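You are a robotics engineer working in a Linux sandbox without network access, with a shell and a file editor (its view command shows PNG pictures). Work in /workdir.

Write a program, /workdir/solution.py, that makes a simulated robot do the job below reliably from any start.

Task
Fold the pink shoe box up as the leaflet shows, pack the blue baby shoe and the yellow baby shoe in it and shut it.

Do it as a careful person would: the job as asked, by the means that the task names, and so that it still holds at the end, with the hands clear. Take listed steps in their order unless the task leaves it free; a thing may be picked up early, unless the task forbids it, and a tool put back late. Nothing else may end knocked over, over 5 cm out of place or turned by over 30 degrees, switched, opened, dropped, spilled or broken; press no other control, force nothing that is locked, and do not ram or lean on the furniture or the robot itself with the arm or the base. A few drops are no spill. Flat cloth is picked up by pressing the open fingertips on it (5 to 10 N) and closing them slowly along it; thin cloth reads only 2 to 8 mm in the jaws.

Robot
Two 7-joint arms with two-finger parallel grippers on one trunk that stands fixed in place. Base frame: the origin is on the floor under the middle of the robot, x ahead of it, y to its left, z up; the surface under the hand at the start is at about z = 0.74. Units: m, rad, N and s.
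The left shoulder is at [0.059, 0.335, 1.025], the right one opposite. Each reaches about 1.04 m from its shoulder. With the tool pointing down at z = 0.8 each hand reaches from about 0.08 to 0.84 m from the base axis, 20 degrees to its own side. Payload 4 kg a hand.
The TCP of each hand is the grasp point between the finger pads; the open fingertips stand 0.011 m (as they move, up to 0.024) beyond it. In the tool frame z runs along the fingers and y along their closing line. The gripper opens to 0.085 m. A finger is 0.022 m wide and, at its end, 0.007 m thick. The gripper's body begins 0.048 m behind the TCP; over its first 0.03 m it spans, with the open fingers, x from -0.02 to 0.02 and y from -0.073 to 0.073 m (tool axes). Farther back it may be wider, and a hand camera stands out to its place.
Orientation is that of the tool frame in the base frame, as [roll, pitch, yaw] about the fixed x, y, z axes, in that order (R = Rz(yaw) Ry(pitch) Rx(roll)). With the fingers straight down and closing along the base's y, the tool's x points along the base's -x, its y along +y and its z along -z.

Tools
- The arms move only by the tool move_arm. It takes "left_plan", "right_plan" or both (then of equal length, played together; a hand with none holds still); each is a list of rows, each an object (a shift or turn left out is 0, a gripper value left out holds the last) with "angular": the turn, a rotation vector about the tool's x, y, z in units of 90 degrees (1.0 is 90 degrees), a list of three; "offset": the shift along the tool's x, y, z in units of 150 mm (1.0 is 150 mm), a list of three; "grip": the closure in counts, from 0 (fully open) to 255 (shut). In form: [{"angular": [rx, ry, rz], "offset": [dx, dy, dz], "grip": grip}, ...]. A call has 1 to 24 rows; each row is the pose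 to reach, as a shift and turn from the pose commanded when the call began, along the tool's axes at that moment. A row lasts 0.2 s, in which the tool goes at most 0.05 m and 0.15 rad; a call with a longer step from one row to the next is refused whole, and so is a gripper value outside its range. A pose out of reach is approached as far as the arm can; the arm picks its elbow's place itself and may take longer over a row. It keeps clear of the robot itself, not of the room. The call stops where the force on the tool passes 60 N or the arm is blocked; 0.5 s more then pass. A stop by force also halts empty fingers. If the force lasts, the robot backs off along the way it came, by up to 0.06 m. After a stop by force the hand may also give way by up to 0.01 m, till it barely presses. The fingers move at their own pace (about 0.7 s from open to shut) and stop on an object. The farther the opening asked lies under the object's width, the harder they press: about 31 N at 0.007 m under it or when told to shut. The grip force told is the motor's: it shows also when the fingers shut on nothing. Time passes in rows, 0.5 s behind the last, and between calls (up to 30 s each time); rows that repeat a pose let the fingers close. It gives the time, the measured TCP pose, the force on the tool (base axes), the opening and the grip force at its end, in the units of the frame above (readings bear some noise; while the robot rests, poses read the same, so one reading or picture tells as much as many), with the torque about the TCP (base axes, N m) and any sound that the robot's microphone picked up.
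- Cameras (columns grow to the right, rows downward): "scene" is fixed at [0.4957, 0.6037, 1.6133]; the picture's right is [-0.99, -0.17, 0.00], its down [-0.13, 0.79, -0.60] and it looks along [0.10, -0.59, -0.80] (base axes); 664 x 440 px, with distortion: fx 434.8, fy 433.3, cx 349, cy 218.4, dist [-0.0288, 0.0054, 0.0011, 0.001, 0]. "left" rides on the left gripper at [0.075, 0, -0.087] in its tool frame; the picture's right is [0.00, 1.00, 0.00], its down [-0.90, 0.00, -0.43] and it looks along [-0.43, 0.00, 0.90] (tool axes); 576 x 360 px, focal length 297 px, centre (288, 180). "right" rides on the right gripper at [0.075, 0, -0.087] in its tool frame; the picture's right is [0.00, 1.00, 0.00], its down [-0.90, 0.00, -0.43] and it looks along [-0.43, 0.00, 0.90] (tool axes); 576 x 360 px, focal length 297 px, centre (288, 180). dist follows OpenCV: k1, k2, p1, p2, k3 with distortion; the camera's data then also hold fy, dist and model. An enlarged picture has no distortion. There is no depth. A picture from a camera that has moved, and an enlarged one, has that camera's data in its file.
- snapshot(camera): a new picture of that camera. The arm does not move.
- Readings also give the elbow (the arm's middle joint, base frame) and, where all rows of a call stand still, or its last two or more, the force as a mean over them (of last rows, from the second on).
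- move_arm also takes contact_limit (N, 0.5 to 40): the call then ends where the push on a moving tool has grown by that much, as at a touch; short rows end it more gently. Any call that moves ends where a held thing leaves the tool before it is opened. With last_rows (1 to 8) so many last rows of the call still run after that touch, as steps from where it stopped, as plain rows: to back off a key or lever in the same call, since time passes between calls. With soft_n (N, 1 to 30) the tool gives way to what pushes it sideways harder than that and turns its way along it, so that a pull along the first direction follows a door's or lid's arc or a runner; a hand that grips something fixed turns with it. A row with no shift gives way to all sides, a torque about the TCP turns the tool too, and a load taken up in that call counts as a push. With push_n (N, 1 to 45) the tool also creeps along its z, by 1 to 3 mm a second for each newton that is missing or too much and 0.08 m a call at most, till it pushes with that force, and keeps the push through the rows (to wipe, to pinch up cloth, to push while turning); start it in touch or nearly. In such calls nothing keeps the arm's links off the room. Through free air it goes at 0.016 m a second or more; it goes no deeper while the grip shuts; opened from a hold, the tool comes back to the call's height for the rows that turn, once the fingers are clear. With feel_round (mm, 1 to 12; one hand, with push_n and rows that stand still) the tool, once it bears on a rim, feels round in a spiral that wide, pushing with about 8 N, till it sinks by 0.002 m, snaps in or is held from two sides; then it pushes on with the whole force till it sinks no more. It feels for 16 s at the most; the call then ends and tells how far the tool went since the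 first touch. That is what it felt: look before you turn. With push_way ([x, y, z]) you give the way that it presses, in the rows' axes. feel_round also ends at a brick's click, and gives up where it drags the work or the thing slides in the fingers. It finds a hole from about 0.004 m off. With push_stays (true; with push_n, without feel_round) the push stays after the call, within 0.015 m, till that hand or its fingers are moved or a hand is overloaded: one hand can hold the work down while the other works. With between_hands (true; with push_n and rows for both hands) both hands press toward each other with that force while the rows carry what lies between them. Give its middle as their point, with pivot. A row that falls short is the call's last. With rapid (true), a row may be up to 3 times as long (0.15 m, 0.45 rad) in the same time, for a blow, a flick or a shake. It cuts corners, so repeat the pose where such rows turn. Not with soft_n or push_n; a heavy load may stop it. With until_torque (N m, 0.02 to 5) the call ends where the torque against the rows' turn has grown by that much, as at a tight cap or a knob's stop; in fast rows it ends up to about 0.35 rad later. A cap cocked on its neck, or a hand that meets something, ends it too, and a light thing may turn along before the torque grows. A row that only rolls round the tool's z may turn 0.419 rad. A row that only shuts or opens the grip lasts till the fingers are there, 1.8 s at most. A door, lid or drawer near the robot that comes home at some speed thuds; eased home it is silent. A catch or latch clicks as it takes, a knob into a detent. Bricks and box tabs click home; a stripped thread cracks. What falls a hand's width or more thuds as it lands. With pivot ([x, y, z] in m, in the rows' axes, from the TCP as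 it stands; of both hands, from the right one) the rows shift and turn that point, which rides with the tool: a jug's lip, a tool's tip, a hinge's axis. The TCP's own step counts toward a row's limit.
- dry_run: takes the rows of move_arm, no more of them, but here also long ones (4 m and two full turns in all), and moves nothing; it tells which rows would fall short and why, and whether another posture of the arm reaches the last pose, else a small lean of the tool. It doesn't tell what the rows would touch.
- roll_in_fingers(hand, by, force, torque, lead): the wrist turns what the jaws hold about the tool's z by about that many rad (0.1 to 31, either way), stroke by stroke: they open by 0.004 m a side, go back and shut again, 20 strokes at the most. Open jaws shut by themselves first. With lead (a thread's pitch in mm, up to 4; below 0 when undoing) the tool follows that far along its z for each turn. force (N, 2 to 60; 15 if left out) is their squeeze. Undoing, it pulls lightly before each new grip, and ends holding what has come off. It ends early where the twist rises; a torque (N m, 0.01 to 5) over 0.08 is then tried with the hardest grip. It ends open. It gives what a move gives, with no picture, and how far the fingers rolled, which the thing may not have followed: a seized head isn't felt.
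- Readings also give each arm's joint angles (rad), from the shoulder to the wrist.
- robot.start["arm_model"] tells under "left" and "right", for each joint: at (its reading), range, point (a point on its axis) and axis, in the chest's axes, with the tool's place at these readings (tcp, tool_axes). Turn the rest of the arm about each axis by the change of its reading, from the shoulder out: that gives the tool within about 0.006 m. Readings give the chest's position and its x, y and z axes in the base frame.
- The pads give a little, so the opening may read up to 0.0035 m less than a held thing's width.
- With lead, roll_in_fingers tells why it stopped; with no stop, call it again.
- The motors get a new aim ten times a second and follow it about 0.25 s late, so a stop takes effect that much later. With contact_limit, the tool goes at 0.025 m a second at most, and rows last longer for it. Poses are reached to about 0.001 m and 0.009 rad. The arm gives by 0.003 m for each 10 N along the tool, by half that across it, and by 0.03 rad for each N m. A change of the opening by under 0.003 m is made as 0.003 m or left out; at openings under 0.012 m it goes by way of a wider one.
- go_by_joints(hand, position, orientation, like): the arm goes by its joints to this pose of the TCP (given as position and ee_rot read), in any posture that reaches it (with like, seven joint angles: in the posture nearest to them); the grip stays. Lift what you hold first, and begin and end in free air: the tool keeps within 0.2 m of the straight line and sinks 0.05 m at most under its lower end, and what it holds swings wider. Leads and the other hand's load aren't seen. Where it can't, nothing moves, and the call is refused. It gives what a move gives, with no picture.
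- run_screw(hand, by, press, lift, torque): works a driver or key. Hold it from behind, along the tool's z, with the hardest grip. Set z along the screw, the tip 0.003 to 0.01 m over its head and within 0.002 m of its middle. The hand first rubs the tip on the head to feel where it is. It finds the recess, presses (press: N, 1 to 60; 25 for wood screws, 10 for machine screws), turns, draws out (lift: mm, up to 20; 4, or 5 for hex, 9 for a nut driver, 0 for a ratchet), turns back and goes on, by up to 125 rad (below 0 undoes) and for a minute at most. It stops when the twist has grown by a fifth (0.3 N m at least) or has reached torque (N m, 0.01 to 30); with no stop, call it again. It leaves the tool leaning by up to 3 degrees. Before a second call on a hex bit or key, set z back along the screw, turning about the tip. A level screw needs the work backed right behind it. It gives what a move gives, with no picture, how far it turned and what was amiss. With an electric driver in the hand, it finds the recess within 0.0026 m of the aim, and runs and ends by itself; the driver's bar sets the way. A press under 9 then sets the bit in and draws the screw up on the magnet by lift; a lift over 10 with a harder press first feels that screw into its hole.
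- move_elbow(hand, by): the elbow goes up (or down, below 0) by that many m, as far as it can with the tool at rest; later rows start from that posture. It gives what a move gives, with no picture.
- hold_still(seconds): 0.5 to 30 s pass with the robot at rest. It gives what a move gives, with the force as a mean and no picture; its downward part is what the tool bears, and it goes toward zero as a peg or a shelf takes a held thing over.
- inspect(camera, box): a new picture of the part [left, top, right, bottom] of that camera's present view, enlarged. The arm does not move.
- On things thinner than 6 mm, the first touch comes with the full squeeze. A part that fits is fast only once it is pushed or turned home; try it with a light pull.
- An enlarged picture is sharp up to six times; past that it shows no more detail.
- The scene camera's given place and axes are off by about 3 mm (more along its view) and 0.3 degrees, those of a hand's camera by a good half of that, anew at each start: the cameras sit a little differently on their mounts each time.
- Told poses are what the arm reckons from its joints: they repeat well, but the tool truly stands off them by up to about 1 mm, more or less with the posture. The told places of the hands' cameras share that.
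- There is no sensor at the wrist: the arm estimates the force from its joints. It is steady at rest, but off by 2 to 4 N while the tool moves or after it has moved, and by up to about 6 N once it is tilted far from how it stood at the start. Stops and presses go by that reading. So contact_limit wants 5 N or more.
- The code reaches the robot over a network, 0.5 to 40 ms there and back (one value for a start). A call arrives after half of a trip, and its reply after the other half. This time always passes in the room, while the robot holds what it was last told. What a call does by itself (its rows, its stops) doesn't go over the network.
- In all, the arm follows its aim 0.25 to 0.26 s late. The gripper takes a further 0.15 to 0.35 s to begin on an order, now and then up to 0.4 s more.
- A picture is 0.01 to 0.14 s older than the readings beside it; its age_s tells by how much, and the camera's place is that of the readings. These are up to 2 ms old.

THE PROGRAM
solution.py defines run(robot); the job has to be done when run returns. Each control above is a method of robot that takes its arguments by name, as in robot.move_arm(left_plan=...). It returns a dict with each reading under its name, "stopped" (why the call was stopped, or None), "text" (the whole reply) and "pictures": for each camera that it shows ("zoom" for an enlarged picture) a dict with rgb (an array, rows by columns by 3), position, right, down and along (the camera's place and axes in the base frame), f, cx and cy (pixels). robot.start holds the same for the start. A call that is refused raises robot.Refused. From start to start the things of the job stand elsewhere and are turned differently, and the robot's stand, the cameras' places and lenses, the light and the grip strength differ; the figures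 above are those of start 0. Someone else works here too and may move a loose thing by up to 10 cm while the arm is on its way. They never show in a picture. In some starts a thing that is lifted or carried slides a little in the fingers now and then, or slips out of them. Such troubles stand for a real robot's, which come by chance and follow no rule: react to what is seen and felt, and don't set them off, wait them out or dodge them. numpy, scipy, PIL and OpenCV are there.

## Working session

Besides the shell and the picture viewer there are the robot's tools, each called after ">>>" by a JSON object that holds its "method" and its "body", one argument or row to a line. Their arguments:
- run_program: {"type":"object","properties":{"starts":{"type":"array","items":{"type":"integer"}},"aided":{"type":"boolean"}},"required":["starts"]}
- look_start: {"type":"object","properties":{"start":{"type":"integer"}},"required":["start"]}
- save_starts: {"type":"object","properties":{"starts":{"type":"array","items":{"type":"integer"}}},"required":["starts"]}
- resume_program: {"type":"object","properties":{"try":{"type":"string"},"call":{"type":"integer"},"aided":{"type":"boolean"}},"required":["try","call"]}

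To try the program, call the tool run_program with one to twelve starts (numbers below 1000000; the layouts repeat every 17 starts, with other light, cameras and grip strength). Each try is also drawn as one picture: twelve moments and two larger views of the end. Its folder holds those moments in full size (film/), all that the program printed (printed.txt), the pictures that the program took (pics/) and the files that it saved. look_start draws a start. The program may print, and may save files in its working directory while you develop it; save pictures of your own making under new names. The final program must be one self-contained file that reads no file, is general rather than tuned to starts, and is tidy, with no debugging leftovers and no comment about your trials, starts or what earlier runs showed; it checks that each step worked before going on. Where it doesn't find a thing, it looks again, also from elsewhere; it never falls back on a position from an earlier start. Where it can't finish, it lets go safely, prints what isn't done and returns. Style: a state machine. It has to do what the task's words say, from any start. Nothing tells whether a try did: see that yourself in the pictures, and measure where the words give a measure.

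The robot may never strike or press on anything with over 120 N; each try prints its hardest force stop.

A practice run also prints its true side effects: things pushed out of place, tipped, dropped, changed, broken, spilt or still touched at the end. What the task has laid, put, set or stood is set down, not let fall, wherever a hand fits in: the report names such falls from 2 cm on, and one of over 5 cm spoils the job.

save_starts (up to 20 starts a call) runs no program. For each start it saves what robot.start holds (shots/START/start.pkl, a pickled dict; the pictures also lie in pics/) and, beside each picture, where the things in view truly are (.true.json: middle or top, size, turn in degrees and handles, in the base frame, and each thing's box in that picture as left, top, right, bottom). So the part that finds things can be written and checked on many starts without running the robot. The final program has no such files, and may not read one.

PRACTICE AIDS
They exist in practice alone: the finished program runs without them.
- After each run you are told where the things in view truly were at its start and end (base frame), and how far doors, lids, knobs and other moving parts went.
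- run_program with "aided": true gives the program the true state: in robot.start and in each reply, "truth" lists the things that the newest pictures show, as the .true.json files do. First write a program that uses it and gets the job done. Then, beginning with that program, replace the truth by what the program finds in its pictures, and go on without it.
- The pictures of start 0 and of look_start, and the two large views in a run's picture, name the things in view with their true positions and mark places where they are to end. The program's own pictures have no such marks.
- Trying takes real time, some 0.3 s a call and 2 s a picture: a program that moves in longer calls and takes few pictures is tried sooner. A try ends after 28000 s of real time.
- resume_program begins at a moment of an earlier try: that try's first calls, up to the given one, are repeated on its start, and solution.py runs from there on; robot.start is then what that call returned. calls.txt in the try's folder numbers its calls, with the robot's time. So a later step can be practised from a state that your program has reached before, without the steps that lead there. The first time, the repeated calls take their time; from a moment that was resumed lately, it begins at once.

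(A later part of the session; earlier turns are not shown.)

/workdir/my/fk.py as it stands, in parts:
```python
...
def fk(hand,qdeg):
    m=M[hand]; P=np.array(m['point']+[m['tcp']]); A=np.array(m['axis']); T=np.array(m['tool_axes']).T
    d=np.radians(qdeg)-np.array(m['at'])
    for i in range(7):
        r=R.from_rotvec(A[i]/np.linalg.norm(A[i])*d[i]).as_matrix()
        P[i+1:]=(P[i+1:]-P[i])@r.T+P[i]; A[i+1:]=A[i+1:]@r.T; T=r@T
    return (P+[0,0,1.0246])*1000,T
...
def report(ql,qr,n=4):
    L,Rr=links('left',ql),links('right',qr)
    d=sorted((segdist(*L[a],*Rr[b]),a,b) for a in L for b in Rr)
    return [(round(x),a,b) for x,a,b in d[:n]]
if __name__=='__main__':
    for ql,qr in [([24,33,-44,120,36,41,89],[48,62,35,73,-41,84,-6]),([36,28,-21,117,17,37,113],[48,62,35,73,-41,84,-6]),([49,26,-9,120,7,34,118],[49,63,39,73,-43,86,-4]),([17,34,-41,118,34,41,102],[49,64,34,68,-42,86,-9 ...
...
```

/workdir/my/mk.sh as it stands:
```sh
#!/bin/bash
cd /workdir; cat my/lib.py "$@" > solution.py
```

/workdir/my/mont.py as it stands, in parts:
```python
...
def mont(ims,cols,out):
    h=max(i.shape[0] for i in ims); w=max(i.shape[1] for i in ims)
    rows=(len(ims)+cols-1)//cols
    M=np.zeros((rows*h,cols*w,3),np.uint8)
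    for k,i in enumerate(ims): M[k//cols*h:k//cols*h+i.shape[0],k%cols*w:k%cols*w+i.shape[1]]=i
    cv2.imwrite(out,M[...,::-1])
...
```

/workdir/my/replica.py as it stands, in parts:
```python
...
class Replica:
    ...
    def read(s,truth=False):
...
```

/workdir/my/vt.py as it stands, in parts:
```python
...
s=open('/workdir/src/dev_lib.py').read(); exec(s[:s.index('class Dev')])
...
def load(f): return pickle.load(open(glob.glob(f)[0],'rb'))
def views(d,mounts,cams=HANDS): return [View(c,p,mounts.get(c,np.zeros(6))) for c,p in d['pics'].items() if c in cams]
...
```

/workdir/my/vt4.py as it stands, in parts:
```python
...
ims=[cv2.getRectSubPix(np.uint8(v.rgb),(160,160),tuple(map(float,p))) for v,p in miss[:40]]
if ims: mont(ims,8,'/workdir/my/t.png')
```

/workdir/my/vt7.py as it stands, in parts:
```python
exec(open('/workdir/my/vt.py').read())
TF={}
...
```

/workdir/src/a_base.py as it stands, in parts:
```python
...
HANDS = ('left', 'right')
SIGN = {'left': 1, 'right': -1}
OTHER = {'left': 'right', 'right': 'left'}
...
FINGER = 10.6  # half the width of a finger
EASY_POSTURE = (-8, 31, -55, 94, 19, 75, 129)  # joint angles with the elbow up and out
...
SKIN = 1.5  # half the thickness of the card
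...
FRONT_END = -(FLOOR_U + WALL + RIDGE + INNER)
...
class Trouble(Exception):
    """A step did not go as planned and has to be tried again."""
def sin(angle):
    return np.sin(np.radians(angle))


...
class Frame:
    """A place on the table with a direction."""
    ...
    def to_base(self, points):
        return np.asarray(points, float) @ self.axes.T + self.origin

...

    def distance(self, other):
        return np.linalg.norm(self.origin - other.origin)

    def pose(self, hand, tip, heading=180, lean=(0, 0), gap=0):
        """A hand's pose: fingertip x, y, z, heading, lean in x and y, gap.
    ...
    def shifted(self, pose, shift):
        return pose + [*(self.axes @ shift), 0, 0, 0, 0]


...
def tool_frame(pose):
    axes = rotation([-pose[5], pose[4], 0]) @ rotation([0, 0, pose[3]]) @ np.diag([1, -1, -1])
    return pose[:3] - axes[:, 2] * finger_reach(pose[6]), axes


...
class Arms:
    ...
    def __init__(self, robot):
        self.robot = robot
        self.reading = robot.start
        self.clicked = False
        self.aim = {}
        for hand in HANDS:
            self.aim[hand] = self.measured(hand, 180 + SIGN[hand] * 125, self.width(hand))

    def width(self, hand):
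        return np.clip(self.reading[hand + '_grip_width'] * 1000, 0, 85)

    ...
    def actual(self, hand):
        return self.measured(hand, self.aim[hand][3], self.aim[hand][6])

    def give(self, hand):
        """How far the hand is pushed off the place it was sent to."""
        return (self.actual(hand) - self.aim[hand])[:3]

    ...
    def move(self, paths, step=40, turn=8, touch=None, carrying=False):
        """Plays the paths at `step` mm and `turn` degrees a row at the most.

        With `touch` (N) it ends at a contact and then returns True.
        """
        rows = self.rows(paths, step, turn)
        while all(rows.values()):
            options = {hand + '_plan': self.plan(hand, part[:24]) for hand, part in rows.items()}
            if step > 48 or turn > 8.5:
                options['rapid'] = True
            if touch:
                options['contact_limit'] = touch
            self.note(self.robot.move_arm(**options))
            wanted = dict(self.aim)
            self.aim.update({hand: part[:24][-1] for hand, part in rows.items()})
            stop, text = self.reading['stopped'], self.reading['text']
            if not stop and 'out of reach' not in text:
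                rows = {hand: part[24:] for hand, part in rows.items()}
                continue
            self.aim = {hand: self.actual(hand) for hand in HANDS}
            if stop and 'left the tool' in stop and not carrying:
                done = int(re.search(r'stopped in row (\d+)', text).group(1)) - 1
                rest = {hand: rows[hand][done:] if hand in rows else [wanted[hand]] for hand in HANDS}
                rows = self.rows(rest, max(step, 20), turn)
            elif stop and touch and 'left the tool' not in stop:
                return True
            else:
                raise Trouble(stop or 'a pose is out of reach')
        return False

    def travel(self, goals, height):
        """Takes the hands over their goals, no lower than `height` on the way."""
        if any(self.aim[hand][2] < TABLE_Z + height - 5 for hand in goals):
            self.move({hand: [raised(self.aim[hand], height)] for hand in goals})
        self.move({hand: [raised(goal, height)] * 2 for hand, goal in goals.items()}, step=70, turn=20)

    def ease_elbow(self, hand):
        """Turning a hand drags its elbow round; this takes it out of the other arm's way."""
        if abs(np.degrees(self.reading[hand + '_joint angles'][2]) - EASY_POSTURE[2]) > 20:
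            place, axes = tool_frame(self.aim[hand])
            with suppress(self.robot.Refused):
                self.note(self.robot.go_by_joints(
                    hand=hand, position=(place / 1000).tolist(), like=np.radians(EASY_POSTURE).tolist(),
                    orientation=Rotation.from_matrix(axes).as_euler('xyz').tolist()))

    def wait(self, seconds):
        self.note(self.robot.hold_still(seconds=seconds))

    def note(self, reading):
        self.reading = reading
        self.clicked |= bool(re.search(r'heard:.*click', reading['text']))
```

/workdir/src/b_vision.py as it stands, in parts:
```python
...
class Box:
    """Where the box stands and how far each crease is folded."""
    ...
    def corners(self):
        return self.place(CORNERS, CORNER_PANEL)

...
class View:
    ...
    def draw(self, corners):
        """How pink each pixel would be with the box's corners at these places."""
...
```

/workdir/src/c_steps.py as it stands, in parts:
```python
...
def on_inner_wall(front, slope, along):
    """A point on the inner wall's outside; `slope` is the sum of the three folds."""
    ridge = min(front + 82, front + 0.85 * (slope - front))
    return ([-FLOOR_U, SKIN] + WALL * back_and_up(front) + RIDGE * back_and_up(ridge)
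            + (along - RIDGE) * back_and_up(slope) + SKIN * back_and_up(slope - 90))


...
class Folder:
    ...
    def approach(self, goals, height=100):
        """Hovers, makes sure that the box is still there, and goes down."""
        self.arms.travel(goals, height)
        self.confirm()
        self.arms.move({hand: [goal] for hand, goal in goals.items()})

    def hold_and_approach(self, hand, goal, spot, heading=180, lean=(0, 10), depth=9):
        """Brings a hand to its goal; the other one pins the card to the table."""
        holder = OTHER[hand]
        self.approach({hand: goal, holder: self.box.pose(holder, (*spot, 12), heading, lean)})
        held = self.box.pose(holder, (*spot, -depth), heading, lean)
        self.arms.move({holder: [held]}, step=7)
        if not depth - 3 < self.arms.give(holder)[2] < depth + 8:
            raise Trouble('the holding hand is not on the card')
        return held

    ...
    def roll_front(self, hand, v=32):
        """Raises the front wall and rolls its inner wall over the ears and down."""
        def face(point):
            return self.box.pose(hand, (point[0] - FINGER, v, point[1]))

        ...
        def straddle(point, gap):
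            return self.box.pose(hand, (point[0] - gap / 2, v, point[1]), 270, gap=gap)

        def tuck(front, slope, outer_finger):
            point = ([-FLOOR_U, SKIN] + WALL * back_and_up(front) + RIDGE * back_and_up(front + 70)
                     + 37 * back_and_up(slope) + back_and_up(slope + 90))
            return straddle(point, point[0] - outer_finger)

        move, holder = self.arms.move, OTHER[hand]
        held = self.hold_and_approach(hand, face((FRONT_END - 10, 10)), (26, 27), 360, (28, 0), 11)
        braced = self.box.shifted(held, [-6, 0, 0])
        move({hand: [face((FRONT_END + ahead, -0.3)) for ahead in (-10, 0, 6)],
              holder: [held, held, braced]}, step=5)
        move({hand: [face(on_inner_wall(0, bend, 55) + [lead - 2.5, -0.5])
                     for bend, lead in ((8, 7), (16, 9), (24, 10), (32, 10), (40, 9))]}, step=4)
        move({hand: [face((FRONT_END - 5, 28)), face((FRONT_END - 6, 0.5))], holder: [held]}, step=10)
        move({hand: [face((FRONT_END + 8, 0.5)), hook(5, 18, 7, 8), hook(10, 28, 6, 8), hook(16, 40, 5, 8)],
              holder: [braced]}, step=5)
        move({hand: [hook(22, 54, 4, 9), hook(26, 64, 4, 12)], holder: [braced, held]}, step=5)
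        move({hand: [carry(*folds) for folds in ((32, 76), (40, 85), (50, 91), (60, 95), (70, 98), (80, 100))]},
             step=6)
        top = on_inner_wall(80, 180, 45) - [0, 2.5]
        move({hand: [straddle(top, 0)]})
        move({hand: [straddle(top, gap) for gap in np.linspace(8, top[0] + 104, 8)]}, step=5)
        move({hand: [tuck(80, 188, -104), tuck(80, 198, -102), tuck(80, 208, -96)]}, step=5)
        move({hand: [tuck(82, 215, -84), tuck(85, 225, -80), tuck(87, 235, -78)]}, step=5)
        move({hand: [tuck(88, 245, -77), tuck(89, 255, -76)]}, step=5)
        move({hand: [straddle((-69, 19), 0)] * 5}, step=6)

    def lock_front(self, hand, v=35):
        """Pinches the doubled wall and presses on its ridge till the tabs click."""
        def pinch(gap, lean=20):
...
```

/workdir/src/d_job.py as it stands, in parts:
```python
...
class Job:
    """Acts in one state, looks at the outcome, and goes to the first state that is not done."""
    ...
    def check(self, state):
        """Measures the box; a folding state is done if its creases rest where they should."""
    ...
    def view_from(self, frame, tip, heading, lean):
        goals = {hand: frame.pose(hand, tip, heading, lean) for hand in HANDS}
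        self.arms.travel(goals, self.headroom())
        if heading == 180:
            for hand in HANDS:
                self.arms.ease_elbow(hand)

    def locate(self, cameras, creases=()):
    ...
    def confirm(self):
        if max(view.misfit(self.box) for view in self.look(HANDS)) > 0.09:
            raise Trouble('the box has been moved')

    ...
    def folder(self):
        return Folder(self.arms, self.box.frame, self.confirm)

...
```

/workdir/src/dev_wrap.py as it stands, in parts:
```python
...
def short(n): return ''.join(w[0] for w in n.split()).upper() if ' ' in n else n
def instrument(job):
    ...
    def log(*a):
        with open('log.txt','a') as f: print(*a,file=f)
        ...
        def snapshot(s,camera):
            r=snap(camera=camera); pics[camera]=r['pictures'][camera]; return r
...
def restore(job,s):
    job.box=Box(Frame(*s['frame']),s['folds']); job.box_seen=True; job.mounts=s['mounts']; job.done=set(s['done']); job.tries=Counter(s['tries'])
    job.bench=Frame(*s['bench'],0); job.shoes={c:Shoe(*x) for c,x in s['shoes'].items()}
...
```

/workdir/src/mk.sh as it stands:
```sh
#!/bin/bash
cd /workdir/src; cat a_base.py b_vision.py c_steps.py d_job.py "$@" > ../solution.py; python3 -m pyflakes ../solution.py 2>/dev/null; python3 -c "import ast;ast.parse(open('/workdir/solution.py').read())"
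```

View /workdir/runs/040_start46/film.png

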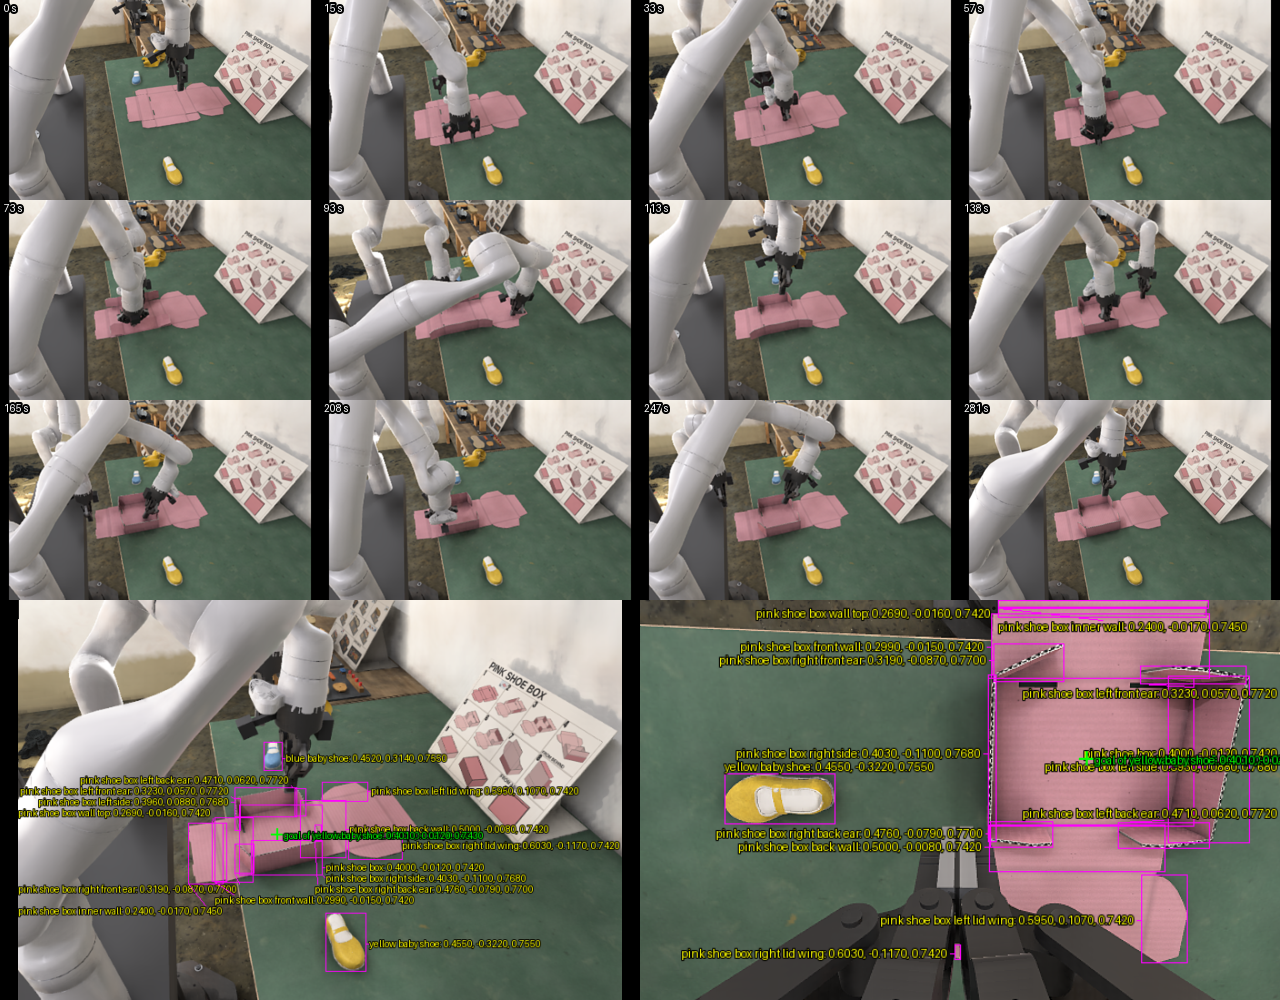

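```bash
cd /workdir
cat > my/ik.py <<'E'
import sys; sys.path.insert(0,'/workdir/my')
from fk import *
from scipy.optimize import minimize, least_squares
def ik(hand,p,T,like,q0=None):
    def res(q,w):
        P,A=fk(hand,q); return np.r_[P[7]-p,np.degrees(R.from_matrix(A@T.T).as_rotvec())*5,w*(q-like)]
    q=np.array(like if q0 is None else q0,float)
    for w in (0.5,0.05,0.005): q=least_squares(res,q,args=(w,)).x
    return q
if __name__=='__main__':
    q0=np.array([49,54,37,72,-37,93,-8.]); P,T=fk('right',q0)
    for like in ([-8,31,-55,94,19,75,129-180],[0,40,-30,80,19,85,-60],[10,40,-20,80,10,85,-50]):
        q=ik('right',P[7],T,np.array(like,float)); P2,_=fk('right',q)
        tips=np.array([(lambda P,T:P[7]+T[:,2]*24)(*fk('right',q0+s*(q-q0))) for s in np.linspace(0,1,11)])
        print(q,'elbow',P2[3],'dev',(tips-tips[0]).min(0),(tips-tips[0]).max(0))
        print(report([17,34,-41,118,34,41,102],q))
E
python3 my/ik.py; grep -c go_by runs/040_start42/calls.txt; grep -n "STATE\|LOOK" runs/040_start43/log.txt | cut -c1-200 | head -50; cat runs/040_start43/printed.txt
```

```text
[ 10.  60. -48.  70.  19.  85. -52.] elbow [ 416. -275. 1242.] dev [-43. -30. -32.] [0. 0. 0.]
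[(141, 'tip', 'tip'), (144, 'hand', 'tip'), (163, 'hand', 'hand'), (165, 'tip', 'hand')]
[ 12.  57. -41.  70.  14.  84. -48.] elbow [ 404. -261. 1256.] dev [-34. -25. -28.] [0. 0. 0.]
[(141, 'tip', 'tip'), (144, 'hand', 'tip'), (163, 'hand', 'hand'), (165, 'tip', 'hand')]
[ 17.  54. -29.  70.   5.  83. -41.] elbow [ 385. -235. 1274.] dev [-23. -19. -21.] [0. 0. 0.]
[(141, 'tip', 'tip'), (144, 'hand', 'tip'), (163, 'hand', 'hand'), (165, 'tip', 'hand')]
9
3:LOOK 1 n 5 misfit before [0.478, 0.341, 0.446]
4:STATE find v 1 n 5 t 1.2 seen True ok False [533.4 -42.4] -36.4  b[-240  169   27] y[  32 -260  -20] mis [0.0, 0.0] agr 86191
7:LOOK 2 n 8 misfit before [0.009, 0.0]
19:STATE square v 2 n 13 t 19.6 seen False ok False [533.4 -42.4] -36.4  b[-240  169   27] y[  32 -260  -20] mis [0.0, 0.0] agr 86191
24:LOOK 3 n 20 misfit before [0.749, 0.508, 0.536]
25:STATE find v 3 n 20 t 28.6 seen True ok False [391.6  -2. ] -0.2  b[ 48 241 -10] y[  14 -270  -59] mis [0.0, 0.0] agr 98336
28:LOOK 4 n 23 misfit before [0.0, 0.0]
31:LOOK 5 n 28 misfit before [0.0, 0.0]
32:STATE calibrate v 5 n 28 t 39.5 seen True ok True [390.9  -1.7] -0.0  b[ 47 237  -5] y[  14 -266  -58] mis [0.0, 0.0] agr 136729
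35:LOOK 6 n 31 misfit before [0.0, 0.0]
47:LOOK 7 n 43 misfit before [0.0, 0.0]
48:STATE left side v 7 n 43 t 65.6 seen True ok True [391.5  -3.4] 0.8 LS=86 LFE=-12 LBE=-12 b[128 243  -8] y[   9 -264  -59] mis [0.0, 0.0] agr 126721
51:LOOK 8 n 46 misfit before [0.0, 0.0]
63:LOOK 9 n 57 misfit before [0.0, 0.0]
64:STATE right side v 9 n 57 t 92.4 seen True ok True [391.6  -2.7] 0.3 RS=85 RFE=-11 RBE=-11 b[123 243  -8] y[  12 -265  -58] mis [0.0, 0.0] agr 117602
67:LOOK 10 n 60 misfit before [0.0, 0.0]
82:LOOK 11 n 76 misfit before [0.0, 0.0]
83:STATE left ears v 11 n 76 t 128.2 seen True ok True [392.1  -3. ] 0.5 LS=83 LFE=85 LBE=83 b[125 243  -8] y[  11 -265  -58] mis [0.0, 0.0] agr 113742
86:LOOK 12 n 79 misfit before [0.0, 0.0]
101:LOOK 13 n 95 misfit before [0.0, 0.0]
102:STATE right ears v 13 n 95 t 162.9 seen True ok True [392.8  -3.3] 0.4 RS=83 RFE=84 RBE=83 b[124 244  -8] y[  10 -265  -58] mis [0.0, 0.0] agr 109573
105:LOOK 14 n 98 misfit before [0.0, 0.0]
126:LOOK 15 n 112 misfit before [0.248, 0.258]
127:STATE front v 15 n 112 t 193.8 seen False ok False [392.8  -3.3] 0.4 front=90 ridge=86 inner=94 b[124 244  -8] y[  10 -264  -58] mis [0.248, 0.258] agr 76544
130:LOOK 16 n 116 misfit before [0.161, 0.105, 0.224]
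131:STATE find v 16 n 116 t 198.4 seen True ok False [443.5  -4. ] -4.4 LFE=83 front=14 ridge=102 b[ 65 250  -5] y[ -16 -267  -52] mis [0.0, 0.0] agr 84853
134:LOOK 17 n 119 misfit before [0.194, 0.171]
141:LOOK 18 n 124 misfit before [0.039, 0.011]
142:STATE square v 18 n 124 t 212.6 seen False ok False [443.5  -4. ] -4.4  b[ 65 250  -2] y[ -18 -265  -54] mis [0.039, 0.011] agr 111209
145:LOOK 19 n 128 misfit before [0.001, 0.0, 0.0]
146:STATE find v 19 n 128 t 216.2 seen True ok False [443.6  -4.8] -4.3 front=8 ridge=6 b[ 66 252  -7] y[ -19 -267  -52] mis [0.0, 0.0] agr 76854
149:LOOK 20 n 131 misfit before [0.143, 0.106]
156:LOOK 21 n 138 misfit before [0.023, 0.0]
157:STATE square v 21 n 138 t 229.1 seen True ok False [442.5  -4.1] -4.2 front=11 b[ 66 250  -2] y[ -17 -266  -54] mis [0.017, 0.0] agr 107414
160:LOOK 22 n 141 misfit before [0.141, 0.139]
165:LOOK 23 n 145 misfit before [0.015, 0.0]
166:STATE square v 23 n 145 t 235.0 seen True ok False [442.8  -4.3] -4.2  b[ 66 250  -2] y[ -18 -265  -54] mis [0.015, 0.0] agr 107409
169:LOOK 24 n 148 misfit before [0.134, 0.132]
174:LOOK 25 n 152 misfit before [0.014, 0.0]
175:STATE square v 25 n 152 t 240.8 seen True ok False [442.7  -4.3] -4.2  b[ 66 250  -2] y[ -18 -265  -54] mis [0.014, 0.0] agr 107511
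178:LOOK 26 n 155 misfit before [0.136, 0.133]
183:LOOK 27 n 159 misfit before [0.007, 0.0]
184:STATE square v 27 n 159 t 246.6 seen True ok False [442.7  -4.3] -4.2  b[ 66 250  -2] y[ -17 -266  -54] mis [0.007, 0.0] agr 108020
187:LOOK 28 n 162 misfit before [0.137, 0.133]
192:LOOK 29 n 166 misfit before [0.015, 0.0]
193:STATE square v 29 n 166 t 252.4 seen True ok False [442.6  -4.5] -4.3  b[ 66 250  -2] y[ -17 -265  -54] mis [0.015, 0.0] agr 107519
196:LOOK 30 n 169 misfit before [0.138, 0.133]
201:LOOK 31 n 173 misfit before [0.014, 0.0]
202:STATE square v 31 n 173 t 258.2 seen True ok False [443.   -4.4] -4.3  b[ 66 250  -2] y[ -18 -265  -54] mis [0.015, 0.0] agr 107500
square: a pose is out of reach
front: a pose is out of reach
square: the box has been moved
square: the box has been moved
square: the box has been moved
square: the box has been moved
square: the box has been moved
square: the box has been moved
square: the box has been moved
Not done: square, calibrate, left side, right side, left ears, right ears, front, left wing, right wing, flap, back, blue shoe, yellow shoe, lid
```

```bash
cd /workdir && sed -n 1,60p my/vt.py
```

```text
import sys,pickle,time,glob
exec(open('/workdir/src/a_base.py').read()); exec(open('/workdir/src/b_vision.py').read())
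s=open('/workdir/src/dev_lib.py').read(); exec(s[:s.index('class Dev')])
sys.path.insert(0,'/workdir/my'); from mont import mont
NAMES={'front wall':'front','wall top':'ridge','inner wall':'inner','back wall':'back'}
def load(f): return pickle.load(open(glob.glob(f)[0],'rb'))
def views(d,mounts,cams=HANDS): return [View(c,p,mounts.get(c,np.zeros(6))) for c,p in d['pics'].items() if c in cams]
def tfolds(T,old={}):
    f=dict(old)
    for n,t in T.items():
        if 'now' in t and (abs(t['now'])>2 or NAMES.get(n,n) in f): f[NAMES.get(n,n)]=t['now']
    return f
def err(b,T):
    t=truebox(T); return np.array([*(b.frame.origin-t.origin)[:2],b.frame.yaw-t.yaw])
def overlay(v,box,z=2):
    im=cv2.resize(np.uint8(v.rgb),None,fx=z,fy=z,interpolation=cv2.INTER_CUBIC); c=box.corners()
    ch,o,d=v.match_edges(c,3); p=v.marks(c)[ch]
    for a,n,e in zip(p,o,d):
        q=(a+0.5)*z-0.5
        cv2.line(im,tuple(np.int32(q*8)),tuple(np.int32((q+n*e*z*6)*8)),(255,255,0) if e>0 else (0,255,255),1,cv2.LINE_AA,3)
    return im
```

```bash
cd /workdir && cat > my/show.py <<'E'
"""show.py COLS file.pkl[:cams] ... : pictures with the believed box outline"""
exec(open('/workdir/my/vt.py').read())
def outline(v,box):
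    im=np.uint8(v.rgb).copy(); d=np.uint8(v.draw(box.corners())>0.5)
    cs,_=cv2.findContours(d,cv2.RETR_LIST,cv2.CHAIN_APPROX_NONE); cv2.drawContours(im,cs,-1,(0,0,255),1); return im
def sbox(s): return Box(Frame(*s['frame']),s['folds'])
if __name__=='__main__':
    ims=[]
    for f in sys.argv[2:]:
        f,_,c=f.partition(':'); d=load(f); s=d['state']
        for v in views(d,s['mounts'],[k for k in d['pics'] if not c or k[0] in c]):
            im=outline(v,sbox(s)); cv2.putText(im,f.split('/')[-1][:-4]+' '+v.camera,(5,15),0,0.5,(255,255,0),1); ims.append(im)
    mont(ims,int(sys.argv[1]),'/workdir/my/t.png')
E
python3 my/show.py 2 runs/040_start43/v15.pkl runs/040_start43/v17.pkl runs/040_start43/v18.pkl
```

```text
(no output)
```

View /workdir/my/t.png

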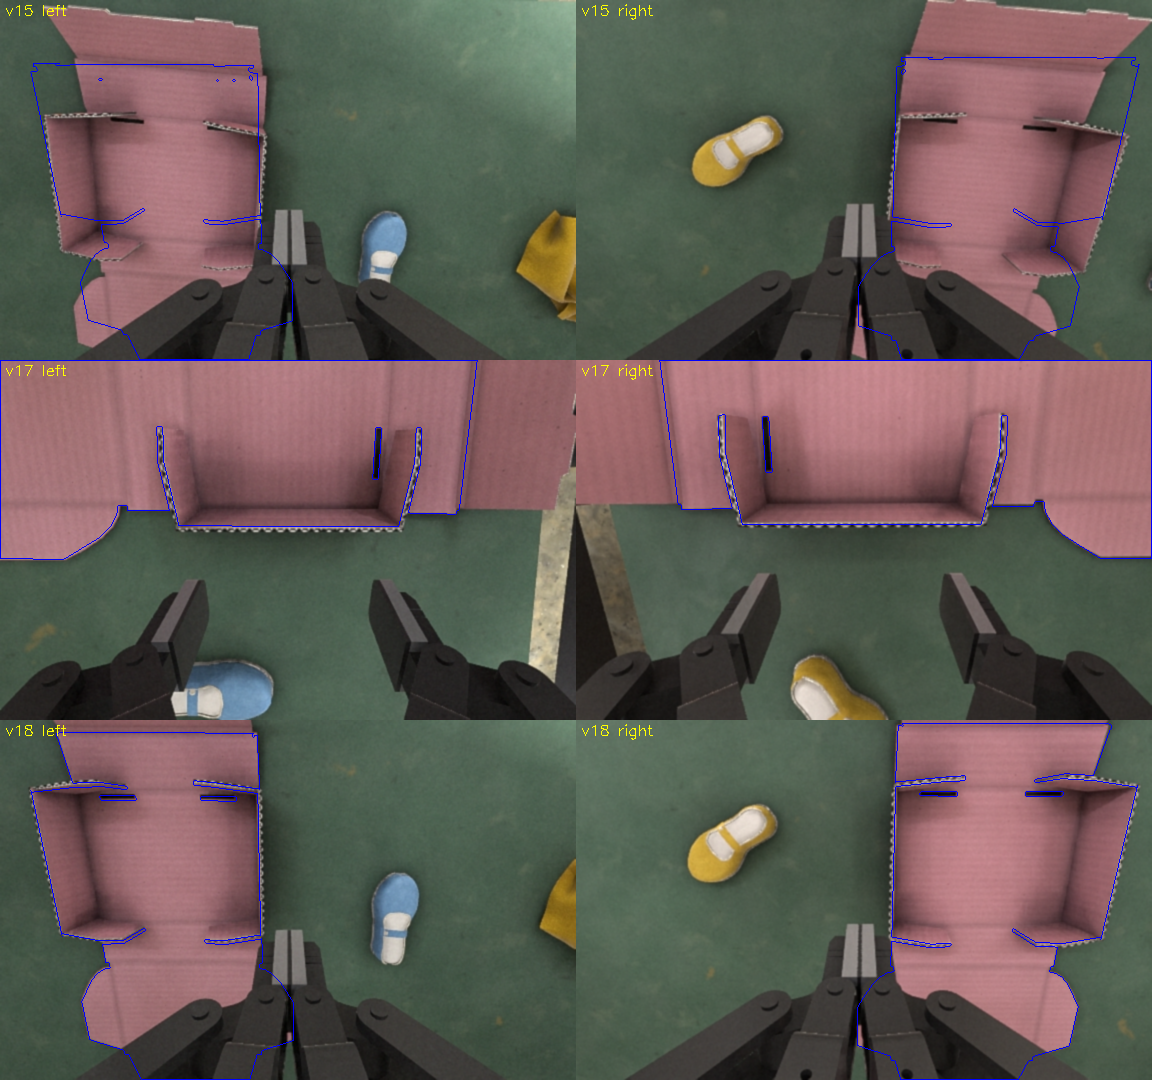

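```bash
cd /workdir && cat src/dev_lib.py; sed -n 84,100p runs/040_start46/calls.txt
```

```text
import pickle
np.set_printoptions(precision=1,suppress=True,linewidth=200)
def things(r):
    return {x['name'].replace('pink shoe box ','').replace('pink shoe box','box').replace('lid wing','wing').replace('lid flap','flap'):x for x in r}
def truebox(T):
    ds=[]
    for n,key,u,v in [('back wall','pivot',74.1,0),('front wall','pivot',-74.1,0),('left side','pivot',0,96.5),('right side','pivot',0,-96.5),('box','centre',0,0)]:
        if n in T: ds.append((u,v,*(np.array(T[n][key][:2])*1000)))
    if 'lid' in T and 'back wall' in T and abs(T['back wall']['now'])<1 and abs(T['lid']['now'])<1: ds.append((196.2,0,*(np.array(T['lid']['centre'][:2])*1000)))
    ds=np.array(ds); A=ds[:,:2]; B=ds[:,2:]; a=A-A.mean(0); b=B-B.mean(0)
    yaw=np.degrees(np.arctan2((a[:,0]*b[:,1]-a[:,1]*b[:,0]).sum(),(a*b).sum())) if len(ds)>1 else (T['box']['yaw']+180)%180-90
    return Frame(*(B.mean(0)-rotation([0,0,yaw])[:2,:2]@A.mean(0)),yaw)
def short(n): return ''.join(w[0] for w in n.split()).upper() if ' ' in n else n
class Dev:
    def __init__(s,robot):
        s.r=robot; s.arms=Arms(robot); s.k=0; s.prev={}; s.T={}
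        note=s.arms.note
        def logged(reading):
            note(reading)
            extra=[l for l in reading['text'].split('\n') if not l.startswith(('stops so far','time','left_','right_','chest','left joints','right joints'))]
            if extra: print('  TEXT',robot._n,extra)
        s.arms.note=logged
        mv=s.arms.move
        def move(*a,**k):
            try: return mv(*a,**k)
            finally:
                with open('log.txt','a') as f:
                    for h in HANDS:
                        R=s.arms.reading
                        print(robot._n,R['time'],h[0],'q',s.arms.aim[h],'give',s.arms.give(h),'w',round(s.arms.width(h),1),'F',np.array(R[h+'_force']),'el',(np.array(R.get(h+'_elbow',[0]))*1000).round(),'j',np.degrees(R.get(h+'_joint angles',[0])).round().astype(int),file=f)
        s.arms.move=move
    def look(s,tag,cams=HANDS,show=True):
        pics={}; T={}
        for c in cams:
            r=s.r.snapshot(camera=c); pics[c]=r['pictures'][c]; T.update(things(r['truth']))
        s.k+=1; pickle.dump(dict(pics=pics,truth=T,aim=dict(s.arms.aim)),open(f'v{s.k:02d}_{tag}.pkl','wb')); s.T.update(T)
        if show:
            B=truebox(T); now={n:t['now'] for n,t in T.items() if 'now' in t}
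            print(tag,'n',s.r._n,'t',s.arms.reading['time'],B.origin[:2],round(B.yaw,1),' '.join(f'{short(n)}={a:.0f}' for n,a in sorted(now.items()) if abs(a-s.prev.get(n,0))>1.5))
            s.prev.update(now); return B
    def survey(s,B,tag,u=0,height=205):
        s.arms.travel({h:B.pose(h,(u,130,height),180,(10,0)) for h in HANDS},120)
        if 'left_elbow' in s.arms.reading:
            for h in HANDS: s.arms.ease_elbow(h)
        B=s.look(tag); return B
    def work(s,B,tag): return Folder(s.arms,B,lambda:s.look('hover_'+tag,show=False))
    def shoe(s,h,name,put):
        arms=s.arms; t=s.T[name]; c=np.array(t['centre'])*1000
        heading=180+SIGN[h]*wrap(SIGN[h]*(t['yaw']-180),20,180)
        def at(w,gap): return np.array([c[0],c[1],TABLE_Z+w,heading,0,0,gap])
        arms.travel({h:at(120,80)},200); arms.move({h:[at(120,80)]}); s.look('shoe',[h],False)
        c=np.array(s.T[name]['centre'])*1000
        arms.move({h:[at(40,80)]}); print('touch',arms.move({h:[at(11,80)]},step=7,touch=12))
        arms.move({h:[at(9,45)]+[at(9,0)]*5},step=20); w=arms.width(h)
        heading2=put.yaw+180*round((heading-put.yaw)/180); grip=w-10
        def to(z,gap): return np.array([*put.origin[:2],TABLE_Z+z,heading2,0,0,gap])
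        arms.move({h:[at(9,grip),at(95,grip),to(95,grip)]},step=35,turn=12,carrying=True); s.look('held',[h],False)
        print('shoe',w,arms.width(h),'touch',arms.move({h:[to(12,grip)]},step=7,touch=10,carrying=True),arms.actual(h))
        p=arms.aim[h].copy(); p[6]=w+10
        arms.move({h:[p]*4+[raised(p,120)]},step=30)
def run(robot):
    try: run2(robot)
    except Exception as e: print('ERR',repr(e))
84 144.6 s move_arm
85 146.7 s move_arm
86 149.4 s move_arm
87 151.8 s go_by_joints
88 151.8 s snapshot
89 151.8 s snapshot
90 155.8 s move_arm
91 155.8 s snapshot
92 155.8 s snapshot
93 157.0 s move_arm
94 158.3 s move_arm
95 160.2 s move_arm
96 162.9 s move_arm
97 164.6 s move_arm
98 168.3 s move_arm
99 170.7 s move_arm
100 174.8 s move_arm
```

```bash
cd /workdir && python3 - <<'E'
s=open('src/dev_wrap.py').read()
s=s.replace("""    arms.move=move
""","""            if 'truth' in robot.start and SPY[0]: spy()
    seen={}
    def spy(cams=('scene',)):
        T={}
        for c in cams: T.update({x['name'].replace('pink shoe box ',''):x for x in robot.snapshot(camera=c)['truth']})
        now={n:t['now'] for n,t in T.items() if 'now' in t}
        b=T.get('pink shoe box')
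        log('  TRUE',b and (np.array(b['centre'])*1000,round(b['yaw']+90,1)),' '.join(f'{short(n)}={a:.0f}' for n,a in sorted(now.items()) if abs(a-seen.get(n,0))>1))
        seen.update(now)
    job.spy=spy
    arms.move=move
""").replace("def short(n)","SPY=[True]\ndef short(n)")
open('src/dev_wrap.py','w').write(s)
E
cat > src/res.sh <<'E'
#!/bin/bash
# res.sh RUN N [extra.py]: dev build that resumes with the state saved as stateN.pkl (resume at call N-1); extra.py defines go(job)
cd /workdir/src
python3 - "$1" "$2" > /tmp/res_state.py <<'P'
import sys,pickle,numpy as np
s=pickle.load(open(f'/workdir/runs/{sys.argv[1]}/state{sys.argv[2]}.pkl','rb'))
def plain(x):
    if isinstance(x,dict): return {k:plain(v) for k,v in x.items()}
    if isinstance(x,set): return sorted(x)
    if isinstance(x,(tuple,list,np.ndarray)): return [plain(v) for v in x]
    return float(x) if isinstance(x,np.floating) else x
print('\nSAVED=',plain(s))
print('''SAVED['mounts']={k:np.array(v) for k,v in SAVED['mounts'].items()}
def go(job):
    job.check('square'); job.run()
def run(robot):
    try:
        job=instrument(Job(robot)); restore(job,SAVED); go(job)
    except Exception: print(traceback.format_exc()[-900:])
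''')
P
./mk.sh dev_wrap.py /tmp/res_state.py $3
E
chmod +x src/res.sh
cat > src/x1.py <<'E'
def go(job):
    try: job.folder().roll_front('left')
    except Trouble as t: print(t)
E
src/res.sh 040_start46 90 x1.py
```

```text
(no output)
```

>>> {"method": "resume_program", "body": {
  "try": "040_start46",
  "call": 89,
  "aided": true
}}

```text
start 46: the program ran to its end; ended at 185 s after 32 calls; force stops 0; side effects: shoe box is still touched; shoe box left front ear is still touched; picture: runs/041_start46/film.png
truly, at the start (base frame, m): pink shoe box middle [0.544, 0.053, 0.741], turned -94.0 degrees; blue baby shoe middle [0.452, 0.314, 0.755], turned -102.0 degrees; pink shoe box inside top [0.546, 0.053, 0.743], turned -94.0 degrees; yellow baby shoe middle [0.455, -0.322, 0.755], turned -84.0 degrees; pink shoe box right side middle [0.537, -0.069, 0.741], turned to 0.0 degrees (shut 90.0, open 0.0); pink shoe box right front ear middle [0.437, -0.063, 0.741], turned to -0.0 degrees (shut 90.0, open 0.0); pink shoe box right back ear middle [0.636, -0.076, 0.741], turned to 0.0 degrees (shut 90.0, open 0.0); pink shoe box left front ear middle [0.453, 0.183, 0.741], turned to -0.0 degrees (shut 90.0, open 0.0); pink shoe box left side middle [0.552, 0.176, 0.741], turned to 0.0 degrees (shut 90.0, open 0.0); pink shoe box front wall middle [0.444, 0.06, 0.741], turned to -0.0 degrees (shut 90.0, open 0.0); pink shoe box right lid wing middle [0.736, -0.071, 0.741], turned to 0.0 degrees (shut 90.0, open 0.0); pink shoe box back wall middle [0.645, 0.047, 0.741], turned to -0.0 degrees (shut 90.0, open 0.0); pink shoe box wall top middle [0.414, 0.062, 0.741], turned to -0.0 degrees (shut 90.0, open 0.0); pink shoe box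 inner wall middle [0.385, 0.064, 0.741], turned to 0.0 degrees (shut 90.0, open 0.0); pink shoe box left back ear middle [0.652, 0.17, 0.741], turned to 0.0 degrees (shut 90.0, open 0.0); duster middle [0.614, 0.505, 0.759], its own corners [[0.683, 0.55, 0.741], [0.662, 0.476, 0.758], [0.524, 0.454, 0.741], [0.527, 0.537, 0.751]], 24% lying open
truly, at the end (base frame, m): pink shoe box middle [0.401, 0.003, 0.741], turned -91.0 degrees; blue baby shoe middle [0.452, 0.314, 0.755], turned -102.0 degrees; pink shoe box inside top [0.402, 0.003, 0.743], turned -91.0 degrees; yellow baby shoe middle [0.455, -0.322, 0.755], turned -84.0 degrees; pink shoe box left front ear middle [0.329, 0.075, 0.772], turned to 84.9 degrees (shut 90.0, open 0.0); pink shoe box front wall middle [0.3, 0.005, 0.742], turned to -0.0 degrees (shut 90.0, open 0.0); pink shoe box right back ear middle [0.473, -0.069, 0.771], turned to 84.3 degrees (shut 90.0, open 0.0); pink shoe box wall top middle [0.27, 0.005, 0.742], turned to 6.3 degrees (shut 90.0, open 0.0); pink shoe box back wall middle [0.501, 0.001, 0.741], turned to 0.2 degrees (shut 90.0, open 0.0); pink shoe box right side middle [0.399, -0.097, 0.768], turned to 84.0 degrees (shut 90.0, open 0.0); pink shoe box inner wall middle [0.241, 0.006, 0.744], turned to -1.6 degrees (shut 90.0, open 0.0); pink shoe box right front ear middle [0.325, -0.066, 0.771], turned to 82.3 degrees (shut 90.0, open 0.0); pink shoe box left side middle [0.403, 0.103, 0.768], turned to 81.8 degrees (shut 90.0, open 0.0); pink shoe box left back ear middle [0.475, 0.072, 0.772], turned to 84.7 degrees (shut 90.0, open 0.0); pink shoe box lid middle [0.597, -0.001, 0.742], turned to -0.2 degrees (shut 90.0, open 0.0); pink shoe box right lid wing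 middle [0.598, -0.113, 0.742], turned to 0.1 degrees (shut 90.0, open 0.0)
truly, parts that move: pink shoe box right side turns from 90 (shut) to 0 (open) degrees: 0 at the start, 0 to 146.9 on the way, 84 at the end; pink shoe box right front ear turns from 90 (shut) to 0 (open) degrees: -0 at the start, -27.9 to 144 on the way, 82.3 at the end; pink shoe box right back ear turns from 90 (shut) to 0 (open) degrees: 0 at the start, -27.9 to 147.5 on the way, 84.3 at the end; pink shoe box left front ear turns from 90 (shut) to 0 (open) degrees: -0 at the start, -27.9 to 144.2 on the way, 84.9 at the end; pink shoe box left side turns from 90 (shut) to 0 (open) degrees: 0 at the start, 0 to 146.3 on the way, 81.8 at the end; pink shoe box front wall turns from 90 (shut) to 0 (open) degrees: -0 at the start, -0 to 4.4 on the way, -0 at the end; pink shoe box right lid wing turns from 90 (shut) to 0 (open) degrees: 0 at the start, 0 to 0.1 on the way, 0.1 at the end; pink shoe box back wall turns from 90 (shut) to 0 (open) degrees: -0 at the start, -0.4 to 0.2 on the way, 0.2 at the end
```

```bash
cd /workdir && cut -c1-175 runs/041_start46/log.txt | head -32; python3 - <<'E'
import pickle,numpy as np
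print(pickle.load(open('/workdir/runs/040_start46/state90.pkl','rb')))
E
```

```text
2 155.3 l q [190.4  34.8 840.  179.8   0.    0.    0. ] give [-0.6  0.5  0.1] w 0.0 F [ 1.3 -0.6  0.3] j [ 31  25 -45 123  27  41  86]
2 155.3 r q [421.5 -25.1 840.   -0.2  28.   -0.1   0. ] give [ 0.3 -0.2 -0.1] w 0.0 F [-1.3  1.4  0.9] j [ 42  52  24  69 -29  90 -15]
  TRUE (array([398.,   1., 742.]), 0.0) LBE=85 LFE=83 LS=82 RBE=84 RFE=82 RS=84
LOOK 1 n 5 misfit before [0.0, 0.01]
6 156.5 l q [190.4  34.8 750.  179.8   0.    0.    0. ] give [-1.   0.6  0.1] w 0.0 F [ 0.9 -0.3  0.1] j [ 44  36 -30 129  43  25  71]
6 156.5 r q [421.5 -25.1 752.   -0.2  28.   -0.1   0. ] give [ 0.3 -0.4 -0.2] w 0.0 F [-0.4 -0.4 -0.7] j [ 41  59  22  72 -31  81 -12]
  TRUE (array([398.,   1., 742.]), 0.0) 
8 157.9 r q [421.5 -25.1 729.   -0.2  28.   -0.1   0. ] give [ 0.3 -0.5 18.2] w 0.0 F [-7.5 -7.2 36.7] j [ 41  60  22  71 -31  81 -12]
  TRUE (array([398.,   1., 741.]), 0.0) 
10 159.8 l q [206.4  34.7 739.7 179.8   0.    0.    0. ] give [-5.7  0.6  0. ] w 0.0 F [-9.8 -1.2 -0.7] j [ 43  38 -29 128  45  24  73]
10 159.8 r q [415.5 -25.1 729.   -0.2  28.   -0.1   0. ] give [ 6.5 -0.2 18. ] w 0.0 F [ 0.9 -4.8 35. ] j [ 41  59  22  72 -31  79 -12]
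  TRUE (array([398.,   1., 741.]), 0.0) 
12 162.5 l q [221.   34.7 774.6 179.8   0.    0.    0. ] give [-7.1  0.9  0.4] w 0.0 F [-11.1  -1.2   2.8] j [ 35  35 -36 125  38  32  81]
  TRUE (array([400.,   2., 741.]), -1.0) FW=4 IW=14 WT=14
14 164.2 l q [194.4  34.8 740.5 179.8   0.    0.    0. ] give [-1.2  0.7  0.4] w 0.0 F [ 0.4 -0.3 -0.6] j [ 45  38 -28 129  45  24  70]
14 164.2 r q [421.5 -25.1 729.   -0.2  28.   -0.1   0. ] give [ 1.9  0.4 18. ] w 0.0 F [-6.5 -4.1 35.8] j [ 41  60  23  71 -31  81 -12]
  TRUE (array([400.,   2., 741.]), -1.0) FW=0 IW=-0 WT=-0
16 168.0 l q [231.8  34.6 793.2 179.8   0.    0.    0. ] give [-0.4  0.3 -0. ] w 0.0 F [-0.6 -1.4  0.5] j [ 31  33 -39 123  36  36  84]
16 168.0 r q [415.5 -25.1 729.   -0.2  28.   -0.1   0. ] give [ 7.9  0.5 17.8] w 0.0 F [ 2.6 -2.9 33.5] j [ 42  59  23  72 -31  79 -11]
  TRUE (array([400.,   2., 741.]), -1.0) IW=-2 WT=6
18 170.3 l q [265.3  34.5 808.5 179.8   0.    0.    0. ] give [-0.8  0.3  0.3] w 0.0 F [ 0.1 -1.8 -0.2] j [ 25  33 -42 119  34  41  91]
18 170.3 r q [421.5 -25.1 729.   -0.2  28.   -0.1   0. ] give [ 1.9  0.5 18. ] w 0.0 F [-5.7 -2.6 34.6] j [ 41  60  23  71 -31  81 -11]
  TRUE (array([400.,   2., 741.]), -1.0) 
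20 174.4 l q [347.8  34.2 795.4 179.8   0.    0.    0. ] give [-0.7  0.   0.6] w 0.0 F [ 0.2 -0.7 -0.9] j [ 18  40 -41 110  36  44 101]
  TRUE (array([400.,   2., 741.]), -1.0) 
22 177.5 l q [357.1  34.2 794.9 269.8   0.    0.    0. ] give [-0.8 -0.3  0.8] w 0.0 F [-0.4 -0.1 -0.7] j [ 33  34 -17 109  15  39  32]
  TRUE (array([400.,   3., 741.]), -1.0) 
24 179.7 l q [324.4  34.3 794.9 269.8   0.    0.   65.4] give [ 0.1 -0.   0.5] w 66.0 F [ 1.  -0.8 -0.8] j [ 37  33 -16 114  15  35  28]
  TRUE (array([400.,   3., 741.]), -1.0) 
26 181.2 l q [325.2  34.3 778.9 269.8   0.    0.   51. ] give [-0.4 -0.1  0.3] w 51.2 F [-0.6 -0.9 -0.3] j [ 37  35 -15 114  16  33  27]
  TRUE (array([401.,   3., 741.]), -1.0) 
28 182.7 l q [331.7  34.3 766.3 269.8   0.    0.   28. ] give [-0.7  0.4  0.5] w 28.4 F [ 0.2 -0.1  0.6] j [ 37  36 -15 114  17  32  27]
{'frame': (np.float64(395.5964234667962), np.float64(2.001527169528202), np.float64(-0.22531643203578983)), 'folds': {'left side': np.float64(82.58228727467892), 'left front ear': np.float64(83.3099941418852), 'left back ear': np.float64(82.66354564295187), 'right side': np.float64(83.87641883064553), 'right front ear': np.float64(84.75169126695312), 'right back ear': np.float64(83.95534683130614)}, 'mounts': {'left': array([ 1.61547785,  2.21355492, -1.53990525, -0.07811742, -0.0040413 ,
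       -0.12976613]), 'right': array([-1.94334263,  0.56763089, -3.61370073,  0.08434786, -0.12560922,
       -0.01019054]), 'scene': array([0., 0., 0., 0., 0., 0.])}, 'done': {'right side', 'left ears', 'calibrate', 'left side', 'right ears'}, 'tries': {'find': 1, 'square': 1, 'calibrate': 1, 'left side': 1, 'right side': 1, 'left ears': 1, 'right ears': 1}, 'bench': (np.float64(387.0), np.float64(0.0)), 'shoes': {'blue': (np.float64(451.89398400281766), np.float64(314.73884085517386), np.float64(73.66645251113609)), 'yellow': (np.float64(448.3735060351952), np.float64(-318.0093059716076), np.float64(98.21576030144509))}, 'n': 90}
```

```bash
cd /workdir && cp -r src src_040 && python3 - <<'E'
import re
def sub(f,a,b,n=1):
    s=open(f).read(); assert s.count(a)>=1,(f,a); open(f,'w').write(s.replace(a,b) if n==0 else s.replace(a,b,n))
A='src/a_base.py'; B='src/b_vision.py'; C='src/c_steps.py'; D='src/d_job.py'
sub(A,"""            self.aim = {hand: self.actual(hand) for hand in HANDS}
""","""            self.aim.update({hand: self.actual(hand) for hand in HANDS if stop or f'{hand} hand out of reach' in text})
""")
s=open(A).read(); i=s.index("    def ease_elbow"); j=s.index("    def wait")
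open(A,'w').write(s[:i]+'''    def settle(self, hand, slack):
        """Turning a hand drags its elbow round; this takes it out of the other arm's way again.

        It also brings a hand in free air exactly to its aim.
        """
        dragged = np.degrees(self.reading[hand + '_joint angles'][2]) - EASY_POSTURE[2]
        if abs(dragged) > slack or np.linalg.norm(self.give(hand)) > 2:
            place, axes = tool_frame(self.aim[hand])
            like = [*EASY_POSTURE[:6], EASY_POSTURE[6] - SIGN[hand] * (self.aim[hand][3] - 180)]
            with suppress(self.robot.Refused):
                self.note(self.robot.go_by_joints(
                    hand=hand, position=(place / 1000).tolist(), like=np.radians(like).tolist(),
                    orientation=Rotation.from_matrix(axes).as_euler('xyz').tolist()))

'''+s[j:])
sub(A,"""    def distance(self, other):""","""    def moved(self, u, v):
        return Frame(*self.to_base([u, v, 0])[:2], self.yaw)

    def distance(self, other):""")
sub(C,"""        self.arms.travel(goals, height)
        self.confirm()
""","""        self.arms.travel(goals, height)
        for hand in goals:
            self.arms.settle(hand, 70)
        self.confirm()
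""")
sub(C,'''    def hold_and_approach(self, hand, goal, spot, heading=180, lean=(0, 10), depth=9):''','''    def hold_and_approach(self, hand, goal, spot, heading=180, lean=(0, 10), depth=9, height=100):''')
sub(C,"""self.box.pose(holder, (*spot, 12), heading, lean)})""","""self.box.pose(holder, (*spot, 14), heading, lean)}, height)""")
sub(C,"""        if not depth - 3 < self.arms.give(holder)[2] < depth + 8:""","""        if abs(self.arms.give(holder)[2] - depth - 2 * SKIN - FINGER * sin(abs(lean[0]))) > 5:""")
s=open(C).read(); i=s.index("        move, holder = self.arms.move, OTHER[hand]\n        held = self.hold_and_approach(hand, face("); j=s.index("        move({hand: [face((FRONT_END + 8, 0.5)), hook")
open(C,'w').write(s[:i]+'''        move, holder = self.arms.move, OTHER[hand]
        held = self.hold_and_approach(hand, face((FRONT_END - 10, 10), 20), (26, 27), 360, (28, 0), 11, 120)
        braced = self.box.shifted(held, [-6, 0, 0])
        move({hand: [face((FRONT_END + ahead, -0.3), 20) for ahead in (-10, 2, 8)],
              holder: [held, held, braced]}, step=5)
        felt = 7.2 + self.arms.give(hand)[0]
        if abs(felt) < 4:
            self.box = self.box.moved(felt, 0)
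        move({hand: [face(on_inner_wall(0, bend, 55) + [lead, -0.5], 20)
                     for bend, lead in ((8, 7), (16, 8.5), (24, 9), (32, 9), (40, 8), (48, 6), (54, 5))]}, step=4)
        move({hand: [face((FRONT_END - 5, 32), 20), face((FRONT_END - 8, 0.5))], holder: [held]}, step=10)
'''+s[j:])
sub(C,"""        def face(point):
            return self.box.pose(hand, (point[0] - FINGER, v, point[1]))""","""        def face(point, v=v):
            return self.box.pose(hand, (point[0] - FINGER, v, point[1]))""")
sub(C,"""        move({hand: [straddle((-69, 19), 0)] * 5}, step=6)
""","""        move({hand: [straddle((-69, 19), 0)] * 5}, step=6)
        if self.arms.width(hand) < 5:
            raise Trouble('the inner wall has not come over')
""")
sub(D,"""        if heading == 180:
            for hand in HANDS:
                self.arms.ease_elbow(hand)
""","""        for hand in HANDS:
            self.arms.settle(hand, 20 if heading == 180 else 180)
""")
E
cat > src/x1.py <<'E'
def go(job):
    f=job.folder()
    try: f.roll_front('left'); f.lock_front('left')
    except Trouble as t: print(t)
E
src/res.sh 040_start46 90 x1.py
```

```text
(no output)
```

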